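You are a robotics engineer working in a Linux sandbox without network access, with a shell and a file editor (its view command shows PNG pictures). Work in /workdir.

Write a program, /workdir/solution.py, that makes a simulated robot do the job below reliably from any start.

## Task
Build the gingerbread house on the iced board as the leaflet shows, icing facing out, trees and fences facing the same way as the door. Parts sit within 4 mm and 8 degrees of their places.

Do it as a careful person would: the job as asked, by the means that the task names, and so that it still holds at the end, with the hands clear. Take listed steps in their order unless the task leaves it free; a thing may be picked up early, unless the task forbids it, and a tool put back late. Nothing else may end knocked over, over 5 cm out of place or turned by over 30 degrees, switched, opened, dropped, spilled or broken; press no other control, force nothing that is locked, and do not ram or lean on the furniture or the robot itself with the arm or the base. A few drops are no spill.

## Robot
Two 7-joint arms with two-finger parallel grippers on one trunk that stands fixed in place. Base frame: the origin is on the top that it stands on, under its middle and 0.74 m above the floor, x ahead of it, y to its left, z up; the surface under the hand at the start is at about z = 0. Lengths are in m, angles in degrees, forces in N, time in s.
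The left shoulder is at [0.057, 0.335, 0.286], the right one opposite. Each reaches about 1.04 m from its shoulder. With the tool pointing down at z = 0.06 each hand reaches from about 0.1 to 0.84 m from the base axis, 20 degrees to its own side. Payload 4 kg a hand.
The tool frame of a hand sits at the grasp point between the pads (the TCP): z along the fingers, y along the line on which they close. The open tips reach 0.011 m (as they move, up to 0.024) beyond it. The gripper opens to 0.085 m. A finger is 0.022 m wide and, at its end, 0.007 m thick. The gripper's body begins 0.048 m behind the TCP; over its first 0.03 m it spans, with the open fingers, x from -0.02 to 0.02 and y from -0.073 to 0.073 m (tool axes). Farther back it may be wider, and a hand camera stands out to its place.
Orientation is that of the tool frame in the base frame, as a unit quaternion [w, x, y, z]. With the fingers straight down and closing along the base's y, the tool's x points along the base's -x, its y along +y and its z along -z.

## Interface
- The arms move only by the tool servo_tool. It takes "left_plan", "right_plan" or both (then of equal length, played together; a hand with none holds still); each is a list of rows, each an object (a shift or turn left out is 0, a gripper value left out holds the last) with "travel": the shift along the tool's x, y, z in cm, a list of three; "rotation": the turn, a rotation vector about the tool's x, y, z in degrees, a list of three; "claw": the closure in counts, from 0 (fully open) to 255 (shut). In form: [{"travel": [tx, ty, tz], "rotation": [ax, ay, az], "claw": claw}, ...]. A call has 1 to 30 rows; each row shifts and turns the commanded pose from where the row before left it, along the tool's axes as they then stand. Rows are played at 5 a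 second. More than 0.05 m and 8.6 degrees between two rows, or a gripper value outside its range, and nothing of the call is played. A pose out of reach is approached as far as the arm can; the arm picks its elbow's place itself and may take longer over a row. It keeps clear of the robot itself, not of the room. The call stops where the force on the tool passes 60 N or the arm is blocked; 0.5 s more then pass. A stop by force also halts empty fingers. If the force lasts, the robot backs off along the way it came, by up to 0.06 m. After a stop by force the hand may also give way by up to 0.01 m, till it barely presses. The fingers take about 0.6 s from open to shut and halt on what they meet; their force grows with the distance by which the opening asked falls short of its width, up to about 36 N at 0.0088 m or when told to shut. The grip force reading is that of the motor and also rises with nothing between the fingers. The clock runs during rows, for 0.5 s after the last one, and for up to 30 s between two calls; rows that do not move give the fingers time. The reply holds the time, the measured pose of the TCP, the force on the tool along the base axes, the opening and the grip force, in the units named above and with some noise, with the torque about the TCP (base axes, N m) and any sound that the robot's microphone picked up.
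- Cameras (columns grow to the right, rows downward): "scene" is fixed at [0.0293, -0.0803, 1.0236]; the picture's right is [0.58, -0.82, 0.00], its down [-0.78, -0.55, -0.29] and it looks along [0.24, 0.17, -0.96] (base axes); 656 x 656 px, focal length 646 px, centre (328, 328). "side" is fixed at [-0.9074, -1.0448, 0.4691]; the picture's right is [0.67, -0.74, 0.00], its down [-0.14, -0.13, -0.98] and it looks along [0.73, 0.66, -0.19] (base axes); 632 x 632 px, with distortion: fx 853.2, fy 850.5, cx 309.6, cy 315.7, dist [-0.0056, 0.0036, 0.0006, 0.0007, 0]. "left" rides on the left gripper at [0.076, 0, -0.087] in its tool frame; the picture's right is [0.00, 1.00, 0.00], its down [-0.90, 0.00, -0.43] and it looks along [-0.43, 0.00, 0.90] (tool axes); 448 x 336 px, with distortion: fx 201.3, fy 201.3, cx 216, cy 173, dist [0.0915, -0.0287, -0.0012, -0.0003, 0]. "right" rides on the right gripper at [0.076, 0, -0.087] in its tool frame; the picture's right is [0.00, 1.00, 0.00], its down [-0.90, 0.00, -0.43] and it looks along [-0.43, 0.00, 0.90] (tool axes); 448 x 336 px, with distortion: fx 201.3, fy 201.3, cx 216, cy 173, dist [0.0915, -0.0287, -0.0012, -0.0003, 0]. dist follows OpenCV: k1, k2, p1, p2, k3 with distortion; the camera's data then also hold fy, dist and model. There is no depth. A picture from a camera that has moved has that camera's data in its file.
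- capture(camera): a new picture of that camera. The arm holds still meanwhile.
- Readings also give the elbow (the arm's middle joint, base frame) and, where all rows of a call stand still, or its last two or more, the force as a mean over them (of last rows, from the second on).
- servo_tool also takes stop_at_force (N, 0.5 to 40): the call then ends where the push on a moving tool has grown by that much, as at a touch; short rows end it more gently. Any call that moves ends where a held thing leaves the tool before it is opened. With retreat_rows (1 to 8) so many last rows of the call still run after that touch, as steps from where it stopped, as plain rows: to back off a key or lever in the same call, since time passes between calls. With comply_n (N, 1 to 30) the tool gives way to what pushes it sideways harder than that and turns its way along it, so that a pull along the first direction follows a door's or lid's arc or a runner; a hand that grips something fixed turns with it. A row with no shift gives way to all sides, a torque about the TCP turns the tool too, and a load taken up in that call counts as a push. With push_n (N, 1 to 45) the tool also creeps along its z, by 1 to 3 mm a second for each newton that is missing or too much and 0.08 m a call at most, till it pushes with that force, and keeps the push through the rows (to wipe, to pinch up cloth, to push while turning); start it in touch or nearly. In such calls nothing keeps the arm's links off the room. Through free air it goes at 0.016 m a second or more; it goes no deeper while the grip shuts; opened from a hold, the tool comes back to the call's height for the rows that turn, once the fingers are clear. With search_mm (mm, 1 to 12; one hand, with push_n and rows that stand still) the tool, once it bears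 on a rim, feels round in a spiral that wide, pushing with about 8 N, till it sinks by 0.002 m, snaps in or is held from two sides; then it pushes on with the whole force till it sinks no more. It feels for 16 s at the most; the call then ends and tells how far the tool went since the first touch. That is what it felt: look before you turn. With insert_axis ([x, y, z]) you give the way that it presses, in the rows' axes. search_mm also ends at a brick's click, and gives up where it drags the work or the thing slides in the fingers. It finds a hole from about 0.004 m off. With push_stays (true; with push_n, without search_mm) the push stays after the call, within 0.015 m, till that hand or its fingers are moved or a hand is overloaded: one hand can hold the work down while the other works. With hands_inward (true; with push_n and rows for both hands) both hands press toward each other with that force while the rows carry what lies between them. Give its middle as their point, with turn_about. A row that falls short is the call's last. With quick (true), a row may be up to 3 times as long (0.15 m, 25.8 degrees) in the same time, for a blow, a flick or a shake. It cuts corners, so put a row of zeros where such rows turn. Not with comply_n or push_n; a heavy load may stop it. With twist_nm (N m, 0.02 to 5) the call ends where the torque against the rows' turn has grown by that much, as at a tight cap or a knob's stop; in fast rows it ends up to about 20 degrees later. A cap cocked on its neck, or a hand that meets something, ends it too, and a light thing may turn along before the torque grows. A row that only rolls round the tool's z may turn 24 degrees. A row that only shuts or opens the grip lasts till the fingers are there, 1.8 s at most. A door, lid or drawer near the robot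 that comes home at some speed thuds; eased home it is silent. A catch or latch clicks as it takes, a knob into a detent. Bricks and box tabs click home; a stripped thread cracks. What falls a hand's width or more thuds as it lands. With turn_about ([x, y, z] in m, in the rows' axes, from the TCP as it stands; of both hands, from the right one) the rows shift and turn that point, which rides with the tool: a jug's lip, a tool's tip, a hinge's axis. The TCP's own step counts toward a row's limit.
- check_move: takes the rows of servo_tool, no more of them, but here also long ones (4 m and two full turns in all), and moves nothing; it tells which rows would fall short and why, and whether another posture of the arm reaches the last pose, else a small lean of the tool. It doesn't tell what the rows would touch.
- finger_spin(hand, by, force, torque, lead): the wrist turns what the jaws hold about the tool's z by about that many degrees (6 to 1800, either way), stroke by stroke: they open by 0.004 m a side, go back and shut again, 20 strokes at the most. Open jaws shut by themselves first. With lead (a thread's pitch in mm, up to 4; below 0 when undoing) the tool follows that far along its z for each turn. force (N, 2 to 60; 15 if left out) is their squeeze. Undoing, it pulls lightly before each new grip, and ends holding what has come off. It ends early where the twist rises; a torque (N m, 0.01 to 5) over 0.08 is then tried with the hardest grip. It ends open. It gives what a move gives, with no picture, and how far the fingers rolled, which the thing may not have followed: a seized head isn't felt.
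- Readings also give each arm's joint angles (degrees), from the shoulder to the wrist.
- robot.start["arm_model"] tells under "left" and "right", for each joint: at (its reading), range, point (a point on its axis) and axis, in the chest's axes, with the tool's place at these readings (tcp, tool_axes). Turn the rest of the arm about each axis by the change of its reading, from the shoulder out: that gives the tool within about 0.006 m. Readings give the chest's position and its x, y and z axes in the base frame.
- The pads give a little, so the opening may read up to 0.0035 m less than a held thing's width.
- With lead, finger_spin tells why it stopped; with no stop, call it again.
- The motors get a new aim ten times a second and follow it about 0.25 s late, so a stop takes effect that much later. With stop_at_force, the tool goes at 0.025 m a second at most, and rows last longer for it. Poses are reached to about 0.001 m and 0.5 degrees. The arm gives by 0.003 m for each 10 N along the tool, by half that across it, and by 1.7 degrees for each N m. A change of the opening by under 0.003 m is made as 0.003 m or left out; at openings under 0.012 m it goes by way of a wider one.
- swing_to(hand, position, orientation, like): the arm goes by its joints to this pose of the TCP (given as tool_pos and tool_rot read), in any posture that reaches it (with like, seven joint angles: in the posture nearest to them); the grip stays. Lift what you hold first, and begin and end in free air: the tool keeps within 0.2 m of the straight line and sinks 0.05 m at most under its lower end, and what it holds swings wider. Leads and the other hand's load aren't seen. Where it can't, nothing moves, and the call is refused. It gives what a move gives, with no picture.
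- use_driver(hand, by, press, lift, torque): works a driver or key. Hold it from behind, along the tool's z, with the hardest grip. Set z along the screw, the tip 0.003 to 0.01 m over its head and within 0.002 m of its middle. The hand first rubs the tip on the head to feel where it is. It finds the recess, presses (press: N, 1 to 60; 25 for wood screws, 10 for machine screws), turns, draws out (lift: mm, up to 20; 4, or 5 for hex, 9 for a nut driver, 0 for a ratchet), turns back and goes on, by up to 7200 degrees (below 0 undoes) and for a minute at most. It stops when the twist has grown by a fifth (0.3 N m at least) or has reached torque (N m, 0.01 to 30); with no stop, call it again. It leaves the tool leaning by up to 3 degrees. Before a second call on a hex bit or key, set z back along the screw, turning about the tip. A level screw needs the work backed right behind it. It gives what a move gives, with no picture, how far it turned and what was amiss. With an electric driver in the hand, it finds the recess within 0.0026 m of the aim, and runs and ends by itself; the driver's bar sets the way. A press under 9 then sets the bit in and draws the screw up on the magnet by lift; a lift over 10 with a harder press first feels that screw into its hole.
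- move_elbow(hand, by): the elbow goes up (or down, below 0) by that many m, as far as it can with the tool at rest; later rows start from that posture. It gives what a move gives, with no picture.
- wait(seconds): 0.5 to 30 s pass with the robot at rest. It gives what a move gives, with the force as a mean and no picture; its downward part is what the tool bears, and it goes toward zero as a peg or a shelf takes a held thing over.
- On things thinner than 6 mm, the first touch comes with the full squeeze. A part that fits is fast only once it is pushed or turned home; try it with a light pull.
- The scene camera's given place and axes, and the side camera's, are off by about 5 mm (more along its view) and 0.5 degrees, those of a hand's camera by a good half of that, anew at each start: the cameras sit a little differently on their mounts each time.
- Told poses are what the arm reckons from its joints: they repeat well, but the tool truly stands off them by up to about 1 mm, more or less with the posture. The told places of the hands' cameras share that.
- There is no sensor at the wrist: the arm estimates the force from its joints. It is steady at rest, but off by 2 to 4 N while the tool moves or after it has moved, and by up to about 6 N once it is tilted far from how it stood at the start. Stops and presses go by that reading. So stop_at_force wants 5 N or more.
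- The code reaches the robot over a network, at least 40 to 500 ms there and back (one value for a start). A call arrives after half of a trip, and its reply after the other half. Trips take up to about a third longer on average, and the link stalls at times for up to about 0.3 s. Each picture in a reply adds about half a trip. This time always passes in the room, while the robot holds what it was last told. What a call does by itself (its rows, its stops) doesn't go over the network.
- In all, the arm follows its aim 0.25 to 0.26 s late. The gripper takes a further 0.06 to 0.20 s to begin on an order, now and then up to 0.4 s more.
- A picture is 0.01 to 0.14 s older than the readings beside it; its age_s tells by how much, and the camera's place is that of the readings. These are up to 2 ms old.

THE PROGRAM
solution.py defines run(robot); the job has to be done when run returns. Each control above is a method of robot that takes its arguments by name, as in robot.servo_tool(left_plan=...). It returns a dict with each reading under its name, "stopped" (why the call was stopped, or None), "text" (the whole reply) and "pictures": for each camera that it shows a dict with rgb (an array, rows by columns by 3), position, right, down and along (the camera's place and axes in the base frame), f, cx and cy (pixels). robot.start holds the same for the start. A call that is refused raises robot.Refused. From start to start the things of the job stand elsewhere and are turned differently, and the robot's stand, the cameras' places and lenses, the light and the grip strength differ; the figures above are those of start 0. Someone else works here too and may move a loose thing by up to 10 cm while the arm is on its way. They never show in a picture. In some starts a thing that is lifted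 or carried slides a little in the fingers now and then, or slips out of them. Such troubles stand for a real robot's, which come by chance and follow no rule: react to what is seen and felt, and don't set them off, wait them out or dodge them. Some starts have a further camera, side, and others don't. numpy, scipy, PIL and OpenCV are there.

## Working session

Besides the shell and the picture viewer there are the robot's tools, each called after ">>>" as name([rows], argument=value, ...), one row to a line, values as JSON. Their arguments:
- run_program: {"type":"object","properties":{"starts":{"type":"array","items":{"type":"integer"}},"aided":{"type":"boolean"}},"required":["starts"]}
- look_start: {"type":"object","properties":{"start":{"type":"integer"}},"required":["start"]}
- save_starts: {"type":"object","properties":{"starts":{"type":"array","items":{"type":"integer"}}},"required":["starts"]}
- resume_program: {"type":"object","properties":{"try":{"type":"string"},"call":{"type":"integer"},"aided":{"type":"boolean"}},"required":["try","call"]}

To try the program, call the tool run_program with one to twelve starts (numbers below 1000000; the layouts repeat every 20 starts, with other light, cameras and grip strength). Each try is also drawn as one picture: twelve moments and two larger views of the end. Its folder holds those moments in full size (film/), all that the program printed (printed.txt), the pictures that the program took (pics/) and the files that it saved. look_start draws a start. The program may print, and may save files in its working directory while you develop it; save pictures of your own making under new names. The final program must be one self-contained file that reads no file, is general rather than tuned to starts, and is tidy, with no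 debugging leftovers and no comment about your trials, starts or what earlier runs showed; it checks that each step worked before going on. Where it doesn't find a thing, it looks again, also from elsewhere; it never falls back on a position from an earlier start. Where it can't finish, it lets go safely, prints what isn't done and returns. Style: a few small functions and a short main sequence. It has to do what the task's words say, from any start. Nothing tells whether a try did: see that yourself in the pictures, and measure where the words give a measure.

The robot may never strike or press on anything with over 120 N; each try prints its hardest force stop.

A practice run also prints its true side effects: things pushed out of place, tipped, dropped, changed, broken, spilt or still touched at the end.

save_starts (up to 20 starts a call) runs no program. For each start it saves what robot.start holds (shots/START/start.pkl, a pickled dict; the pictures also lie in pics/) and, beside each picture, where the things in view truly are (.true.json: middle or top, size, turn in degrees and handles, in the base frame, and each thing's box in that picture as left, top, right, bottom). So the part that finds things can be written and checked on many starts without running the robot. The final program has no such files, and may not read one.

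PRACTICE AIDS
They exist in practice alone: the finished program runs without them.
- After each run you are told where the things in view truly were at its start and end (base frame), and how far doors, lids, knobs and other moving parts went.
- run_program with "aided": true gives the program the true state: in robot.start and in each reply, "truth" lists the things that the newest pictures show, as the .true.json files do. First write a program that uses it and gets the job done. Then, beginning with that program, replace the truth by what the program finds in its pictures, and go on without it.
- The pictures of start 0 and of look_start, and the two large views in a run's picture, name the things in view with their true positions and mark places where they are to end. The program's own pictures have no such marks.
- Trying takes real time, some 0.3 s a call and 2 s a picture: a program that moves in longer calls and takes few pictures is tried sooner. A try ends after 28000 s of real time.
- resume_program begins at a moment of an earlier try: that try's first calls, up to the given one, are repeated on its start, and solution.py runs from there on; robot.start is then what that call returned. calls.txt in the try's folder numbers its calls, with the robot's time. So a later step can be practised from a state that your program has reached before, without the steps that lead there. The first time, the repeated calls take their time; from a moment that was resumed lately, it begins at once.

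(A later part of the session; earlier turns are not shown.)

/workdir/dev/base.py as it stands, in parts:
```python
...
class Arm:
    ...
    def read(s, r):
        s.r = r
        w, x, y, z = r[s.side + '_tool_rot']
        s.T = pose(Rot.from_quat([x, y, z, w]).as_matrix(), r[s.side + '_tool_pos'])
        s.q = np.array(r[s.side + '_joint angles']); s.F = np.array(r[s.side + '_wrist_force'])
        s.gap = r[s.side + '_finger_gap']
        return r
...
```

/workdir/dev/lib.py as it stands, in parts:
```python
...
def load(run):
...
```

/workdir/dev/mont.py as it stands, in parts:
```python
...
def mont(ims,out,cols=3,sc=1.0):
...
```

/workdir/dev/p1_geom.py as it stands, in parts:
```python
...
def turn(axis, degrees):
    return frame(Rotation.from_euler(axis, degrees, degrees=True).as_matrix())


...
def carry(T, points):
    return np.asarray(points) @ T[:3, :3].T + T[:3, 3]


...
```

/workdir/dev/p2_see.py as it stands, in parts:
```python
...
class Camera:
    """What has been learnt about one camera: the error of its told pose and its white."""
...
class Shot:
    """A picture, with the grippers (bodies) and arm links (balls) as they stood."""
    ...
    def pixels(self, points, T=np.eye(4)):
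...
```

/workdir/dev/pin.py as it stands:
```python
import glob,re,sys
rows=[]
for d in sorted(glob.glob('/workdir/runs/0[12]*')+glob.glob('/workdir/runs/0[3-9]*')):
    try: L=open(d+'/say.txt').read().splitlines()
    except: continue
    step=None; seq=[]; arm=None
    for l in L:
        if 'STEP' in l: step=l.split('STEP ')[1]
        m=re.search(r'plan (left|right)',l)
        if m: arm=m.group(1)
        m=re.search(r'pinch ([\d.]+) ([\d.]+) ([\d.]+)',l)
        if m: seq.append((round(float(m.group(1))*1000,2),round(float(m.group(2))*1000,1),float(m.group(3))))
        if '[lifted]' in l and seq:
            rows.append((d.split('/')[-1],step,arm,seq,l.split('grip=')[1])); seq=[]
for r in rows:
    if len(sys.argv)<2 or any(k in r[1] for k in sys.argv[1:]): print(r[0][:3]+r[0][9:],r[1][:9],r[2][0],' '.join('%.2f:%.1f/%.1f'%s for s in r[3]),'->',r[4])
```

```bash
cd /workdir/dev; python pin.py | grep '^041\|^034' | cut -c1-220 | awk '{print}' | head -0; for f in ../runs/034*/say.txt ../runs/041*/say.txt; do grep -h "\[shut\]" $f | sed 's/.*gap=//; s/ grip=/:/' | tr '\n' ' '; echo; done; grep -h "pinch 0.001" ../runs/034*/say.txt ../runs/041*/say.txt; grep -h -B1 "PLACED lollipop" ../runs/041*/say.txt | grep regard | sed 's/.*err//' | tr '\n' ' '; grep -h "\[open\]" ../runs/041*/say.txt | grep "gap=[23]" | sed 's/.*gap=//' | tr '\n' ' '
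```

```text
7.2:2.9 6.9:2.8 6.9:2.8 6.9:2.6 66.0:2.1 66.0:2.7 32.1:2.5 6.9:4.0 6.9:3.4 67.5:5.6 21.9:30.4 21.6:30.0 
6.6:2.5 7.0:3.0 6.6:2.6 6.6:2.8 65.9:2.6 65.9:2.0 32.0:2.3 6.6:3.1 6.6:2.9 21.5:26.9 21.8:26.0 21.5:26.1 6.6:2.6 6.6:2.9 
6.7:5.1 7.0:3.6 6.7:2.7 6.7:3.2 65.9:3.5 65.9:3.7 32.0:2.9 6.7:3.2 6.7:4.0 21.8:42.1 21.8:42.7 6.7:4.1 6.7:3.4 
6.9:2.6 7.1:3.7 6.9:2.6 6.9:2.9 66.0:2.2 66.0:2.8 32.0:2.4 6.9:3.2 6.9:2.7 22.1:24.5 6.9:2.8 6.9:2.6 
6.7:2.3 6.7:2.7 6.7:2.7 6.7:2.3 66.0:1.7 66.0:2.6 32.0:2.5 6.7:2.6 6.7:3.1 6.7:2.2 6.0:28.6 21.5:25.3 6.7:3.2 6.7:2.6 
6.9:2.3 6.9:2.8 6.9:2.3 6.9:2.3 65.9:1.8 65.9:1.6 32.1:2.2 6.9:2.3 6.9:2.9 22.0:21.3 
6.9:2.7 6.9:2.3 6.9:2.6 6.9:2.7 65.9:1.8 65.9:1.4 22.0:2.1 6.9:2.3 6.9:2.9 21.6:21.4 21.6:21.5 21.6:20.9 6.9:2.3 7.1:2.7 
6.9:2.8 6.9:2.4 6.9:3.5 6.9:3.3 66.0:1.9 66.0:2.3 32.0:2.7 6.9:3.2 6.9:2.3 21.6:26.3 6.9:3.4 6.9:2.5 
7.2:2.8 6.9:2.9 6.9:2.9 6.9:2.8 66.0:2.7 66.0:2.7 32.1:2.6 6.9:3.4 6.9:3.6 67.5:6.1 21.9:30.0 6.9:3.7 6.9:2.7 
6.8:3.7 6.8:4.4 6.8:2.9 7.2:5.4 66.0:3.1 66.0:3.4 32.0:3.6 6.8:3.9 6.8:3.1 21.6:41.5 6.8:4.1 6.8:2.4 
6.8:2.9 7.2:3.2 6.8:3.2 7.2:3.0 66.1:2.7 66.1:2.2 31.9:3.0 6.8:3.8 6.8:4.4 21.7:33.2 21.7:32.7 7.2:4.4 6.8:3.3 
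6.7:3.0 6.7:3.1 6.7:2.7 6.7:2.9 65.9:2.3 65.9:2.1 22.1:2.6 6.7:3.7 6.7:2.9 21.6:28.2 6.7:2.8 6.7:3.7 
7.0:2.8 6.7:2.8 6.7:3.0 6.7:3.5 65.9:2.1 65.9:2.5 32.0:2.5 6.7:3.7 6.7:3.4 22.1:34.0 6.7:2.6 6.7:3.1 
6.9:3.6 7.3:2.9 6.9:2.4 6.9:3.4 66.0:2.9 66.0:2.4 32.0:2.7 6.9:3.5 6.9:2.9 22.1:30.1 21.5:30.5 6.9:3.2 6.9:3.4 
7.3:3.9 7.3:3.3 6.7:3.1 6.7:2.8 66.0:2.0 66.0:3.0 32.0:2.4 6.7:2.7 6.7:2.5 6.0:28.5 21.5:23.9 21.5:24.3 6.7:3.3 7.3:2.9 
6.9:2.3 7.1:2.7 6.9:2.5 6.9:2.4 65.9:2.0 65.9:2.0 32.1:1.9 6.9:2.4 6.9:3.3 21.6:21.7 7.1:2.6 6.9:2.4 
 554 #275 p71     pinch 0.001 0.066 2.1
 642 #334 p79     pinch 0.001 0.066 2.7
 512 #271 p71     pinch 0.001 0.0659 2.6
 505 #271 p71     pinch 0.001 0.0659 3.5
 610 #333 p79     pinch 0.001 0.0659 3.7
 618 #274 p71     pinch 0.001 0.066 2.2
 734 #335 p79     pinch 0.001 0.066 2.8
 584 #272 p71     pinch 0.001 0.066 1.7
 699 #337 p79     pinch 0.001 0.066 2.6
 568 #292 p71     pinch 0.001 0.0659 1.8
 590 #318 p79     pinch 0.001 0.0659 1.4
 575 #284 p71     pinch 0.001 0.066 1.9
 694 #352 p79     pinch 0.001 0.066 2.3
 670 #316 p88     pinch 0.001 0.066 2.7
 758 #375 p96     pinch 0.001 0.066 2.7
 514 #282 p71     pinch 0.001 0.066 3.1
 617 #342 p79     pinch 0.001 0.066 3.4
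 565 #274 p71     pinch 0.001 0.0661 2.7
 659 #336 p79     pinch 0.001 0.0661 2.2
 519 #261 p71     pinch 0.001 0.0659 2.3
 614 #320 p79     pinch 0.001 0.0659 2.1
 536 #284 p75     pinch 0.001 0.0659 2.1
 548 #269 p71     pinch 0.001 0.066 2.9
 662 #336 p79     pinch 0.001 0.066 2.4
 571 #265 p71     pinch 0.001 0.066 2.0
 687 #330 p79     pinch 0.001 0.066 3.0
 565 #289 p71     pinch 0.001 0.0659 2.0
 [-1.3 -1.7  1. ] tilt 0  [-1.6  0.   0.7] tilt 0  [1.8 1.7 2.4] tilt 1  [-1.4  1.7  1.6] tilt 0  [-0.3 -1.   0.4] tilt 0  [-2.4  1.3  2.2] tilt 6  [-2.2 -0.6  2.2] tilt 0  [ 1.6 -0.6  0.6] tilt 4  [ 1.3 -0.3  0.6] tilt 0  [-1.   1.3  1.5] tilt 1 37.5 grip=0.0 33.9 grip=0.1 37.6 grip=0.1 33.5 grip=0.1 37.6 grip=0.0 33.4 grip=0.1 33.4 grip=0.1 28.0 grip=0.0 33.9 grip=0.0 37.8 grip=0.1 33.9 grip=0.0 37.6 grip=0.1 32.7 grip=0.0 34.0 grip=0.0 37.5 grip=0.0 33.3 grip=0.1 32.8 grip=0.1 37.9 grip=0.2 34.0 grip=0.0 
```

```bash
cd /workdir/dev; cat > t42.py <<'E'
exec(open('lib.py').read())
ims=[]
for run in ['041_start52','041_start57','041_start58','041_start66','034_start54','034_start70']:
    D=pickle.load(open(f'/workdir/runs/{run}/log.pkl','rb')); leaf=D['fixed'][1][1]; best=None
    lean=turn('y',-60.5)
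    u,v=np.meshgrid(np.linspace(.21,-.21,630),np.linspace(.304,0,456)); P=carry(leaf@lean,np.stack([v,u,0*u],-1))
    for k,d in enumerate(D['shots']):
        Pp=d['told']; s=Shot(dict(right=Pp[:3,0],down=Pp[:3,1],along=Pp[:3,2],position=Pp[:3,3],rgb=np.zeros((2,2,3)),f=d['focal'][0],fy=d['focal'][1],cx=d['centre'][0],cy=d['centre'][1],dist=d['dist']),Camera(0),[],d['balls'])
        if d['tag']=='scene': continue
        px=s.pixels(P[::40,::40]); ins=((px>0)&(px<[448,336])).all(-1); 
        if not ins.any(): continue
        area=abs(cv2.contourArea(cv2.convexHull(px[ins].astype(np.float32))))*ins.mean()**3
        if best is None or area>best[0]: best=(area,s,d)
    _,s,d=best; ims.append(cv2.remap(cv2.imdecode(d['png'],1),s.pixels(P).astype(np.float32),None,cv2.INTER_CUBIC))
mont(ims,'/workdir/v/a.png',3)
E
python t42.py
```

```text
(no output)
```

View /workdir/v/a.png

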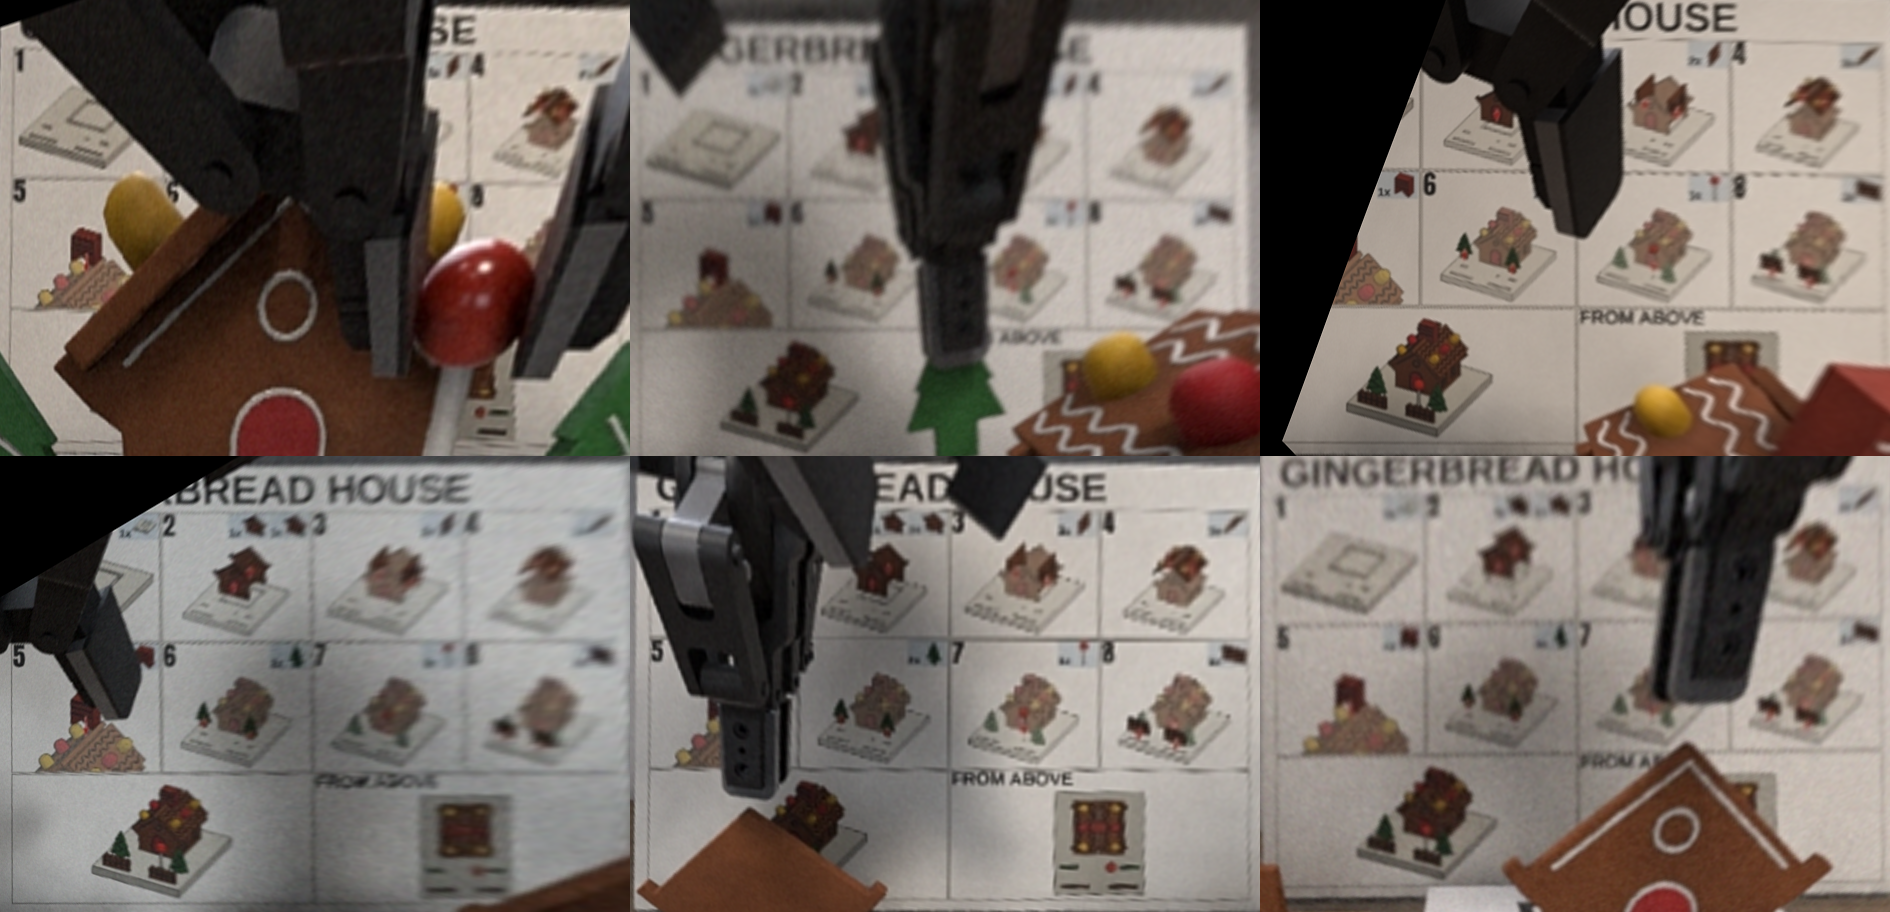

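```bash
cd /workdir/dev; cat build.sh; ./build.sh final; cat p1_geom.py p2_see.py p3_arm.py p4_site.py p5_plan.py p6_work.py | grep -v '# DEV$' > /tmp/final.py; python unused.py; wc /workdir/solution.py; awk '{ if (length($0)>130) print FILENAME": "FNR": "length($0) }' /workdir/solution.py | head -20; grep -nE '\b(say|keep|state|note_fit|error|show)\(' /workdir/solution.py | head; python -c "import sys; sys.path.insert(0,'/workdir'); import solution; print('ok')"
```

```text
#!/bin/bash
cd /workdir/dev
if [ "$1" = final ]; then cat p1_geom.py p2_see.py p3_arm.py p4_site.py p5_plan.py p6_work.py | grep -v '# DEV$' > ../solution.py
else cat p1_geom.py p2_see.py p3_arm.py p4_site.py p5_plan.py p6_work.py dbg.py "$@" > ../solution.py; fi
python -c "exec(open('../solution.py').read())" && wc -l ../solution.py; python -m pyflakes ../solution.py 2>/dev/null | head
1861 ../solution.py
unused def run
unused local rim eye
attrs set, never read []
undefined []
1861 lines; over 130: 0 over 120: 31 max 130
 1861 11636 91243 /workdir/solution.py
ok
```

```bash
cd /workdir; sed -n 1,520p solution.py
```

```text
"""Build the gingerbread house on the iced board.

The cameras are trued up against the board, and the pieces are found by laying their known outlines on the pictures.
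Then, in the leaflet's order, one hand takes each piece with a light grip and sets it in its seat while the other
hand's camera watches. Each piece is measured before and after it is let go, and the whole house once more at the end.
"""
from contextlib import contextmanager
from dataclasses import dataclass
from functools import lru_cache
from itertools import islice, product

import cv2
import numpy as np
from scipy.ndimage import map_coordinates
from scipy.spatial import cKDTree
from scipy.spatial.transform import Rotation

MM = 0.001
UP = np.array([0.0, 0.0, 1.0])
inv = np.linalg.inv
norm = np.linalg.norm


# ---------------------------------------------------------------- poses

def unit(v):
    return np.asarray(v, float) / (norm(v, axis=-1, keepdims=True) + 1e-12)


def frame(axes=np.eye(3), origin=(0, 0, 0)):
    T = np.eye(4)
    T[:3, :3], T[:3, 3] = axes, origin
    return T


def shift(x=0.0, y=0.0, z=0.0):
    return frame(origin=(x, y, z))


def turn(axis, degrees):
    return frame(Rotation.from_euler(axis, degrees, degrees=True).as_matrix())


def motion(twist):
    """The pose that a shift and a rotation vector stand for."""
    return frame(Rotation.from_rotvec(twist[3:]).as_matrix(), twist[:3])


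def twist_of(T):
    return np.r_[T[:3, 3], Rotation.from_matrix(T[:3, :3]).as_rotvec()]


def adjoint(T):
    R = T[:3, :3]
    return np.block([[R, np.cross(T[:3, 3], R.T).T], [np.zeros((3, 3)), R]])


def carry(T, points):
    return np.asarray(points) @ T[:3, :3].T + T[:3, 3]


def apart(A, B):
    """Distance (m) and angle (degrees) between two poses."""
    d = twist_of(inv(A) @ B)
    return norm(d[:3]), np.degrees(norm(d[3:]))


def spread(mm, degrees):
    """Six standard deviations of a pose."""
    return np.r_[np.broadcast_to(mm, 3) * MM, np.radians(np.broadcast_to(degrees, 3))]


DOWN = turn("y", 180)
LYING = turn("x", 90)


# ---------------------------------------------------------------- shapes

def rectangle(x0, x1, z0, z1):
    return [(x0, z0), (x1, z0), (x1, z1), (x0, z1)]


def circle(radius, x=0, z=0):
    angles = np.radians(np.arange(0, 360, 30))
    return np.c_[x + radius * np.cos(angles), z + radius * np.sin(angles)]


def mirrored(right_half):
    return right_half + [(-x, z) for x, z in right_half[::-1] if x]


class Prism:
    """An outline (x, z in mm, anticlockwise) drawn out along y, with rounded edges."""

    def __init__(self, outline, thickness, colour=None, radius=0.6, place=np.eye(4)):
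        self.colour, self.radius, self.place = colour, radius * MM, place
        outline = np.array(outline, float) * MM
        along = unit(np.roll(outline, -1, 0) - outline)
        self.normals = np.c_[along[:, 1], -along[:, 0]]
        before = np.roll(self.normals, 1, 0)
        mitre = (self.normals + before) / (1 + (self.normals * before).sum(1, keepdims=True))
        self.core = outline - self.radius * mitre
        self.half = thickness * MM / 2 - self.radius
        self.corners = carry(place, [[(x, y, z) for x, z in outline] for y in np.array([-0.5, 0.5]) * thickness * MM])

    def edges(self, step):
        """Rows of point, direction and the two normals that meet there, along all convex edges."""
        rows, y = [], np.array([0.0, 1.0, 0.0])
        core, normals = np.insert(self.core, 1, 0, 1), np.insert(self.normals, 1, 0, 1)
        for i, (a, b) in enumerate(zip(core, np.roll(core, -1, 0))):
            lines = [(a + s * self.half * y, b + s * self.half * y, normals[i], s * y) for s in (-1, 1)]
            if np.cross(normals[i], normals[i - 1])[1] > 0:
                lines.append((a - self.half * y, a + self.half * y, normals[i - 1], normals[i]))
            for p, q, first, second in lines:
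                n = int(np.ceil(norm(q - p) / step))
                rows += [(p + (q - p) * (k + 0.5) / n, unit(q - p), first, second) for k in range(n)]
        rows = np.array(rows) @ self.place[:3, :3].T
        rows[:, 0] += self.place[:3, 3]
        return rows

    def distance(self, points):
        """Signed distance of points from the surface."""
        p = carry(inv(self.place), points)
        side = np.roll(self.core, -1, 0) - self.core
        w = p[:, None, ::2] - self.core
        t = np.clip((w * side).sum(2) / (side * side).sum(1), 0, 1)
        across = norm(w - t[..., None] * side, axis=2).min(1)
        spans = (w[..., 1] >= 0) != (w[..., 1] >= side[:, 1])
        left = (side[:, 0] * w[..., 1] > side[:, 1] * w[..., 0]) == (side[:, 1] > 0)
        across[(spans & left).sum(1) % 2 == 1] *= -1
        d = np.c_[across, abs(p[:, 1]) - self.half]
        return norm(d.clip(0), axis=1) + d.max(1).clip(max=0) - self.radius


class Shape:
    def __init__(self, *prisms, step=2.5):
        self.prisms = prisms
        edges = [p.edges(step * MM) for p in prisms]
        self.edges = np.concatenate(edges)
        self.radii = np.concatenate([[p.radius] * len(e) for p, e in zip(prisms, edges)])
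        self.colours = np.concatenate([[p.colour] * len(e) for p, e in zip(prisms, edges)])
        self.outward = unit(self.edges[:, 2] + self.edges[:, 3])
        self.skin = self.edges[:, 0] + self.radii[:, None] * self.outward
        self.low, self.high = self.skin.min(0), self.skin.max(0)
        self.middle, self.colour = (self.low + self.high) / 2, prisms[0].colour

    def distance(self, points):
        return np.min([p.distance(points) for p in self.prisms], axis=0)

    def filling(self, step, depth=0.0):
        """A grid of points that lie at least this deep inside."""
        counts = np.round((self.high - self.low) / step).clip(1).astype(int)
        grid = self.low + (np.indices(counts).reshape(3, -1).T + 0.5) / counts * (self.high - self.low)
        return grid[self.distance(grid) < -depth]

    def probes(self, count=70):
        """Pairs of points just inside and just outside, and the colour inside."""
        pick = np.random.default_rng(0).permutation(len(self.skin))[:count]
        skin, out = self.skin[pick], self.outward[pick]
        return skin - 3.5 * MM * out, skin + 6 * MM * out, self.colours[pick]

    def rim(self, eye):
        """The outline as seen from eye: points, outward normals and colours."""
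        point, along, first, second = self.edges.transpose(1, 0, 2)
        sight = unit(point - eye)
        on = ((first * sight).sum(1) > 0) != ((second * sight).sum(1) > 0)
        out = unit(np.cross(sight, along))
        out *= np.sign((out * (first + second)).sum(1))[:, None]
        return (point + self.radii[:, None] * out)[on], out[on], along[on], self.colours[on]


class Sheet(Shape):
    """A white thing that is known by the edges in one of its faces: rows of point, outward normal and direction."""

    def __init__(self, prism, marks, margin):
        super().__init__(prism, step=20)
        self.marks, self.margin = np.array(marks).transpose(1, 0, 2), margin * MM

    def rim(self, eye):
        return (*self.marks, np.full(self.marks.shape[1], "white"))

    def probes(self, count=110):
        points, out, _ = self.marks[:, np.random.default_rng(0).permutation(self.marks.shape[1])[:count]]
        return points - self.margin * out, points + self.margin * out, np.full(len(points), "white")


def border(x, y, width, depth, sign, step=4):
    """Marks round a rectangle (mm) that is white inside (sign 1) or outside (sign -1)."""
    rows = []
    for out in np.array([(1, 0, 0), (-1, 0, 0), (0, 1, 0), (0, -1, 0)]):
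        along = out[[1, 0, 2]]
        reach, length = abs(out) @ (width, depth, 0) / 2, abs(along) @ (width, depth, 0) / 2
        for t in np.linspace(2 - length, length - 2, int(2 * length / step) + 1):
            rows.append((((x, y, 0) + out * reach + along * t) * MM, out * sign, along))
    return rows


def iced_board():
    """The origin is the middle of its top, and the fences stand at -y."""
    cuts = [(0, 35, 90.6, 97.6), (26, -52, 6.5, 6.5), (-66, -52, 19, 7.6), (66, -52, 19, 7.6),
            (-52, -94, 61, 7.6), (52, -94, 61, 7.6)]
    marks = border(0, 0, 196, 224, 1) + border(0, 35, 75.4, 82.4, 1) + [m for cut in cuts for m in border(*cut, -1)]
    return Sheet(Prism(rectangle(-98, 98, -18, 0), 224, "white"), marks, 4.2)


def leaflet():
    """The origin is the middle of its lower edge, and it leans toward +x."""
    lean = turn("y", -60.5)[:3, :3]
    marks = [np.array(m) @ lean.T for m in border(152, 0, 304, 420, 1, 8) if m[0][0] < 0.2]
    return Sheet(Prism([(0, 0), (193, 0), (150, 265)], 420, "white"), marks, 8)


class Hold:
    """An upright tool pose at a place for the pads, the width there, and the tool's leans about its closing axis.

    The finger tips stay above floor. Lengths are given in mm, and the place is that on the piece posed as in rest.
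    """

    def __init__(self, place, width, leans, floor=-1000, cost=0.0, heading=0, rest=np.eye(4)):
        self.pose = inv(rest) @ shift(*np.array(place) * MM) @ turn("z", heading) @ DOWN
        self.width, self.leans, self.floor, self.cost = width * MM, leans, floor * MM, cost


def both_ways(*leans):
    return tuple(sorted({0, *leans, *(-lean for lean in leans)}))


class Part(Shape):
    """A kind of piece, with its origin under its middle and z up as it stands in the house.

    makeshifts: holds that only serve to lay it elsewhere; sunk: how deep (mm) it sits in the board; rest: how it
    stands or lies at first.
    """

    def __init__(self, name, prisms, holds, makeshifts=(), sunk=0, rest=np.eye(4)):
        super().__init__(*prisms)
        self.name, self.holds, self.makeshifts, self.rest = name, holds, list(makeshifts), rest
        self.sunk, self.flat = sunk * MM, len(prisms) == 1 and sunk > 0


class Plate(Part):
    """A flat biscuit that stands in a rack, with its icing toward -y."""

    def __init__(self, name, right_half, places, colour="brown"):
        holds = [Hold((x, 0, z), 7, both_ways(8, 16, 30), 15, 0.3 * rank) for rank, (x, z) in enumerate(places)]
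        super().__init__(name, [Prism(mirrored(right_half), 7, colour)], holds, sunk=12, rest=shift(z=6 * MM))


def gumdrop(x, colour):
    return Prism(np.r_[circle(9, x, 15)[:7], circle(9, x, 9)[6:], [(x + 9, 9)]], 18, colour, 8.6)


class Lollipop(Part):
    """A ball on a stick. The stick is as pale as the board, so its edges are known by any contrast."""
    ball = 57 * MM * UP

    def __init__(self):
        rest = shift(z=11 * MM) @ turn("y", 82) @ shift(z=-57 * MM)
        prisms = [Prism(circle(11, 0, 57), 22, "red", 10.5), Prism(circle(3), 47, "white", 0.3, shift(z=23.5 * MM) @ LYING)]
        ball = Hold((0, 0, 11), 22, both_ways(10, 22, 29, 37, 44, 52, 59, 66), rest=rest)
        stick = Hold((-28, 0, 6), 6, both_ways(10, 20), cost=1.5, rest=rest)
        ends = [Hold((-23, -lean / 10, 7), 68, [lean], cost=3, heading=90, rest=rest) for lean in both_ways(10, 20, 30)]
        super().__init__("lollipop", prisms, [ball], [stick, *ends], 12, rest)

    def probes(self):
        ring = np.insert(circle(MM), 0, 0, 1)
        stick, side = np.outer(np.linspace(4, 39, 8) * MM, UP), np.resize([(0, 9 * MM, 0), (0, -9 * MM, 0)], (8, 3))
        inside, outside = np.r_[self.ball + 6 * ring, stick], np.r_[self.ball + 17 * ring, stick + side]
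        return inside, outside, np.repeat(["red", "white"], [len(ring), len(stick)])

    def rim(self, eye):
        centre = self.ball
        side = unit(np.cross(eye, UP))
        below = unit(np.cross(centre - eye, side))
        angles = np.radians(np.arange(40, 321, 14))[:, None]
        ball = np.cos(angles) * below * -np.sign(below[2]) + np.sin(angles) * side
        stick = [(z * MM * UP + 3 * MM * s * side, s * side, UP) for z in range(2, 44, 2) for s in (1, -1)]
        end = unit(np.cross(side, UP)) * np.sign(np.cross(side, UP) @ eye) * np.sign(eye[2])
        tip = [(2.2 * MM * unit(end + t * side), -UP, np.cross(UP, unit(end + t * side))) for t in (-0.5, 0, 0.5)]
        rows = np.r_[np.stack([centre + 11 * MM * ball, ball, np.cross(ball, unit(centre - eye))], 1), stick, tip]
        return (*rows.transpose(1, 0, 2), np.where(np.arange(len(rows)) < len(ball), "red", "any"))


class Wall(Plate):
    """Between the gables its outline is brown on brown, so the bars of its two windows count as edges too."""

    def __init__(self):
        super().__init__("wall", [(41, 0), (41, 64)], [(0, 48)])
        x, z, steps = np.array([1.0, 0, 0]), UP, (-7, -5, -3, 3, 5, 7)
        self.bars = np.array([((np.array([middle, -3.8, 36]) + bar * across + step * along) * MM, across, along)
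                              for middle in (-19.3, 19.3) for across, along, pitch in ((x, z, 10), (z, x, 11))
                              for bar in (-pitch, 0, pitch) for step in steps]).transpose(1, 0, 2)

    def rim(self, eye):
        outline = super().rim(eye)
        if unit(eye - self.middle)[1] > -0.55:
            return outline
        return [np.concatenate(pair) for pair in zip(outline, (*self.bars, np.full(self.bars.shape[1], "icing")))]


GABLE = Plate("gable", [(45, 0), (45, 46), (56.5, 56.5), (61.3, 62.2), (56.6, 66.2), (52, 61), (0, 104.7)], [(0, 82)])
WALL = Wall()
TREE = Plate("tree", [(9, 0), (9, 18), (21, 18), (14, 35), (16, 35), (9, 51), (11, 51), (0, 70)], [(0, 48), (0, 56)], "green")
FENCE = Plate("fence", [(30, 0), (30, 33), (24, 38), (18, 33), (12, 38), (6, 33), (0, 38)],
              [(0, 28), (0, 34), (-12, 34), (12, 34)])
SLAB = Part("roof slab",
            [Prism(rectangle(-59, 59, 0, 7), 66, "brown"), gumdrop(-42, "yellow"), gumdrop(0, "red"), gumdrop(42, "yellow")],
            [Hold((0, 0, 4), 66, both_ways(15, 30, 45), 1.5)],
            [Hold((0, 0, 8), 17, both_ways(12, 24), 8.5, 2, heading) for heading in (0, 45, 90, 135)])
CHIMNEY = Part("chimney", [Prism([(0, 13), (16, 0), (16, 38), (-16, 38), (-16, 0)], 22, "red")],
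               [Hold((0, 0, 27), 22, both_ways(15, 30, 45), 16), Hold((0, 0, 27), 32, both_ways(15, 30, 45), 16, 0.3, 90)])
LOLLIPOP = Lollipop()
BOARD = iced_board()
LEAFLET = leaflet()
WINDOW_WALL = Shape(Prism([(193, 0), (400, 0), (400, 1200), (150, 1200), (150, 280), (193, 280)], 3000), step=900)
UNSEEN = Shape(Prism([(-900, 0), (400, 0), (400, 280), (130, 280), (35, 115), (-900, 115)], 3000), step=900)
POST = Shape(Prism(circle(58), 70, place=shift(z=0.035) @ LYING),
             Prism([(-110, 60), (78, 60), (78, 112), (10, 112), (-120, 900), (-170, 900)], 52), step=900)


def reach_of_tips(gap):
    """How far the finger tips stand beyond the TCP at this opening."""
    return np.sqrt(0.05715 ** 2 - (gap / 2 - 0.0049) ** 2) - 0.0332


@lru_cache(None)
def gripper(gap_mm):
    """Fingers, links and palm in the tool frame."""
    y, z = gap_mm / 2, reach_of_tips(gap_mm * MM) / MM
    finger = [(y, z), (y, z - 38), (y - 1, z - 56), (y + 28, z - 60), (y + 26, z - 49), (y + 13, z - 40),
              (y + 12, z - 7), (y + 7, z)]
    inner = [(y, z - 42), (5, -78), (21, -78), (y + 16, z - 42)]
    outer = [(y + 20, z - 52), (min(y + 28, 52), -96), (63, -100), (66, -84), (y + 32, z - 51)]
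    prisms = [Prism(rectangle(-44, 44, -150, -70), 70, place=turn("z", 90))]
    for side in (90, -90):
        prisms += [Prism(outline, width, place=turn("z", side)) for outline, width in ((finger, 22), (inner, 39), (outer, 28))]
    shape = Shape(*prisms, step=7)
    shape.skin = np.r_[shape.skin, shape.filling(0.013)]
    shape.skin = shape.skin[shape.skin[:, 2] > -0.105]
    return shape


@dataclass(eq=False)
class Body:
    """share: how much of its outline the pictures showed when it was found; step: the one that set it in the house."""
    shape: Shape
    pose: np.ndarray
    share: float = 0.7
    step: object = None

    @property
    def middle(self):
        return carry(self.pose, self.shape.middle)


# ---------------------------------------------------------------- pictures

SPHERE = unit(np.indices((3, 3, 3)).reshape(3, -1).T - 1)


def ramp(value, zero, one):
    return np.clip((value - zero) / (one - zero), 0, 1)


class Camera:
    """What has been learnt about one camera: the error of its told pose and its white."""

    def __init__(self, doubt):
        self.mount, self.doubt, self.white = np.eye(4), doubt, np.ones(3)


class Shot:
    """A picture, with the grippers (bodies) and arm links (balls) as they stood."""

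    def __init__(self, data, camera, hands, balls):
        u, _, v = np.linalg.svd(np.column_stack([data["right"], data["down"], data["along"]]))
        self.told, self.camera, self.hands, self.balls = frame(u @ v, data["position"]), camera, hands, balls
        self.rgb = data["rgb"].astype(np.float32)
        self.focal = np.array([data["f"], data.get("fy", data["f"])])
        self.centre = np.array([data["cx"], data["cy"]])
        self.dist = data.get("dist", np.zeros(5))
        self.nudge, self.maps = np.eye(4), {}

    @property
    def pose(self):
        return self.told @ self.camera.mount @ self.nudge

    def pixels(self, points, T=np.eye(4)):
        q = carry(inv(self.pose) @ T, points)
        x, y = np.moveaxis((q[..., :2] / q[..., 2:].clip(1e-3)).clip(-1.7, 1.7), -1, 0)
        k1, k2, p1, p2, k3 = self.dist
        r = x * x + y * y
        s = r.clip(max=2.5)
        g = 1 + s * (k1 + s * (k2 + s * k3))
        bent = np.stack([x * g + 2 * p1 * x * y + p2 * (r + 2 * x * x), y * g + p1 * (r + 2 * y * y) + 2 * p2 * x * y], -1)
        return bent * self.focal + self.centre

    def covered(self, bodies, margin=3):
        """Mask of the pixels that these bodies or the robot may cover."""
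        mask = np.zeros(self.rgb.shape[:2], np.uint8)
        for body in list(bodies) + self.hands:
            for prism in body.shape.prisms:
                if carry(inv(self.pose) @ body.pose, prism.corners)[..., 2].max() > 0:
                    near, far = np.round(self.pixels(prism.corners, body.pose)).astype(np.int32)
                    sides = np.stack([near, np.roll(near, 1, 0), np.roll(far, 1, 0), far], 1)
                    for face in (near, far, *sides):
                        cv2.fillPoly(mask, [face], 1)
        depth = carry(inv(self.pose), self.balls[:, :3])[:, 2]
        for ball in self.balls[depth > self.balls[:, 3]]:
            cv2.fillConvexPoly(mask, cv2.convexHull(self.pixels(ball[:3] + ball[3] * SPHERE).astype(np.int32)), 1)
        mask[:2], mask[-2:], mask[:, :2], mask[:, -2:] = 1, 1, 1, 1
        return cv2.dilate(mask, np.ones((2 * margin + 1,) * 2, np.uint8))

    def hiding(self, shape, T, bodies):
        """Per pixel: 1 where a shape's outline may be hidden or mistaken, 2 where a wall's icing may be hidden too."""
        eye = self.pose[:3, 3]
        reach = norm(carry(T, shape.skin) - eye, axis=1).max()
        alike = ("red", "green") if shape is LOLLIPOP else (shape.colour,)
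        mask = self.covered([b for b in bodies if b.shape.colour in alike or norm(b.middle - eye) < reach])
        return mask + self.covered([b for b in bodies if carry(inv(T), b.middle)[1] < 0], 2) if shape is WALL else mask

    def likeness(self, colour):
        """How much each pixel looks like a colour, 0 to 1."""
        if not self.maps:
            rgb = cv2.GaussianBlur(self.rgb, (0, 0), 0.6) / self.camera.white.astype(np.float32)
            r, g, b = np.log(rgb + 5).transpose(2, 0, 1)
            u, v = r - g, b - g
            self.maps = {
                "brown": ramp(u, 0.27, 0.42) * ramp(u + v, 0.48, 0.34) * ramp(u + v, -0.3, -0.12),
                "red": ramp(u, 0.32, 0.5) * ramp(u + 1.5 * v, 0.08, 0.26),
                "green": ramp(u, -0.08, -0.28) * ramp(v, -0.1, -0.3),
                "yellow": ramp(u + v, -0.35, -0.6) * ramp(u, -0.05, 0.08),
                "white": rgb.min(2) / np.percentile(rgb.min(2), 98),
                "wood": ramp(u, 0.04, 0.09) * ramp(u, 0.36, 0.28) * ramp(v, -0.03, -0.08) * ramp(v, -0.5, -0.4),
            }
        return self.maps[colour]

    def bare(self):
        """How much each pixel looks like the bare table."""
        r, g, b = np.log(cv2.GaussianBlur(self.rgb, (0, 0), 1.2) + 5).transpose(2, 0, 1)
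        wood = (self.likeness("wood") > 0.9) & (self.likeness("white") < 0.6) & (self.covered([]) == 0)
        if wood.sum() < 500:
            return self.likeness("wood").astype(np.float32)
        off = np.hypot(r - g - np.median((r - g)[wood]), b - g - np.median((b - g)[wood]))
        return (ramp(off, 0.075, 0.05) * (g < np.median(g[wood]) + 0.45)).astype(np.float32)

    def filled(self, colour):
        """The likeness with the thin lines of icing closed."""
        image = self.likeness(colour).astype(np.float32)
        if colour in ("brown", "green", "red"):
            return cv2.morphologyEx(image, cv2.MORPH_CLOSE, np.ones((5, 5), np.uint8))
        return image.clip(max=1)


def sample(image, pixels, order=1):
    return map_coordinates(image, np.moveaxis(pixels[..., ::-1], -1, 0), order=order, mode="nearest")


def find_edges(shot, colour, pixels, normals, reach):
    """Where each normal leaves the colour, in pixels from its start, and whether it clearly does."""
    steps = np.arange(-reach - 2.5, reach + 2.6, 0.5)
    line = pixels[:, None] + steps[:, None] * normals[:, None]
    if colour == "any":
        profile = np.stack([np.log(sample(shot.rgb[..., c], line) + 5) for c in range(3)], -1)
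    else:
        profile = sample(shot.likeness(colour), line)
    three = (profile[:, :-2] + profile[:, 1:-1] + profile[:, 2:]) / 3
    fall, sharp, steps = three[:, :-6] - three[:, 6:], profile[:, 3:-5] - profile[:, 5:-3], steps[4:-4]
    if colour == "any":
        fall, sharp = np.sqrt(norm(fall, axis=2)), np.sqrt(norm(sharp, axis=2))
    best = np.argmax((fall + 0.5 * sharp) * (1 - 0.3 * abs(steps) / reach), axis=1)
    clear = fall[np.arange(len(best)), best] > (0.15 if colour == "white" else 0.4)
    offset = steps[best]
    for _ in range(2):
        line = pixels[:, None] + (offset[:, None] + np.linspace(-2, 2, 9))[..., None] * normals[:, None]
        rgb = np.stack([sample(shot.rgb[..., c], line) for c in range(3)], -1)
        contrast = rgb[:, 0] - rgb[:, -1]
        share = ((rgb - rgb[:, -1:]) * contrast[:, None]).sum(2) / ((contrast ** 2).sum(1)[:, None] + 1)
        offset = offset + (share[:, 1:-1].sum(1) / 2 - 1.75).clip(-0.8, 0.8)
    return offset, clear


def find_icing(shot, pixels, normals, reach):
    """Where each normal crosses a line of icing, in pixels from its start, and whether it clearly does."""
    steps = np.arange(-reach - 2, reach + 2.1, 0.5)
    profile = sample(shot.rgb[..., 2], pixels[:, None] + steps[:, None] * normals[:, None]) + 5
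    windows = np.lib.stride_tricks.sliding_window_view(profile, 9, axis=1)
    ridge = np.log(windows[..., 3:6].mean(2) / windows[..., [0, -1]].max(2))
    rows, best = np.arange(len(pixels)), np.argmax(ridge * (1 - 0.3 * abs(steps[4:-4]) / reach), axis=1)
    mass = (windows[rows, best] - windows[rows, best][:, [0, -1]].max(1, keepdims=True)).clip(1e-3)
    return steps[4:-4][best] + mass @ np.linspace(-2, 2, 9) / mass.sum(1), ridge[rows, best] > 0.25


def visible_rim(shot, shape, T, mask, floor):
    """Of the outline that nothing hides: pixels, normals, colours, how far a twist moves each along its normal, and
    how much each counts, which is little on an edge that is seen end on."""
    eye = carry(inv(T), shot.pose[:3, 3])
    points, out, along, colours = shape.rim(eye)
    pixels = shot.pixels(points, T)
    tangent = unit(shot.pixels(points + 1e-4 * along, T) - pixels)
    normals = tangent[:, ::-1] * [1, -1]
    normals *= np.sign(((shot.pixels(points + 1e-4 * out, T) - pixels) * normals).sum(1))[:, None]
    slope = np.stack([((shot.pixels(points + 1e-5 * e, T) - pixels) * normals).sum(1) for e in np.eye(3)], 1) / 1e-5
    worth = ramp(norm(np.cross(along, unit(points - eye)), axis=1), 0.1, 0.6)
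    free = (sample(mask, pixels, 0) <= (colours == "icing")) & (carry(T, points)[:, 2] > floor)
    return pixels[free], normals[free], colours[free], np.c_[slope, np.cross(points, slope)][free], worth[free]


def equations(jacobian, colours, offset, weight):
    """Normal equations for a small motion, allowing for the whole outline looking a little swollen or shrunk."""
    rows = np.c_[jacobian, colours != "icing", offset]
    sums = rows.T * weight @ rows
    sums -= np.outer(sums[6], sums[6]) / (sums[6, 6] + 0.4 ** -2)
    return sums[:6, :6], sums[:6, 7]


def measure(shot, shape, T, mask, reach, floor=-1.0):
    """Normal equations for moving the shape onto its edges, and counts of edges met and due."""
    pixels, normals, colours, jacobian, worth = visible_rim(shot, shape, T, mask, floor)
    offset, clear = np.zeros(len(pixels)), np.zeros(len(pixels), bool)
```

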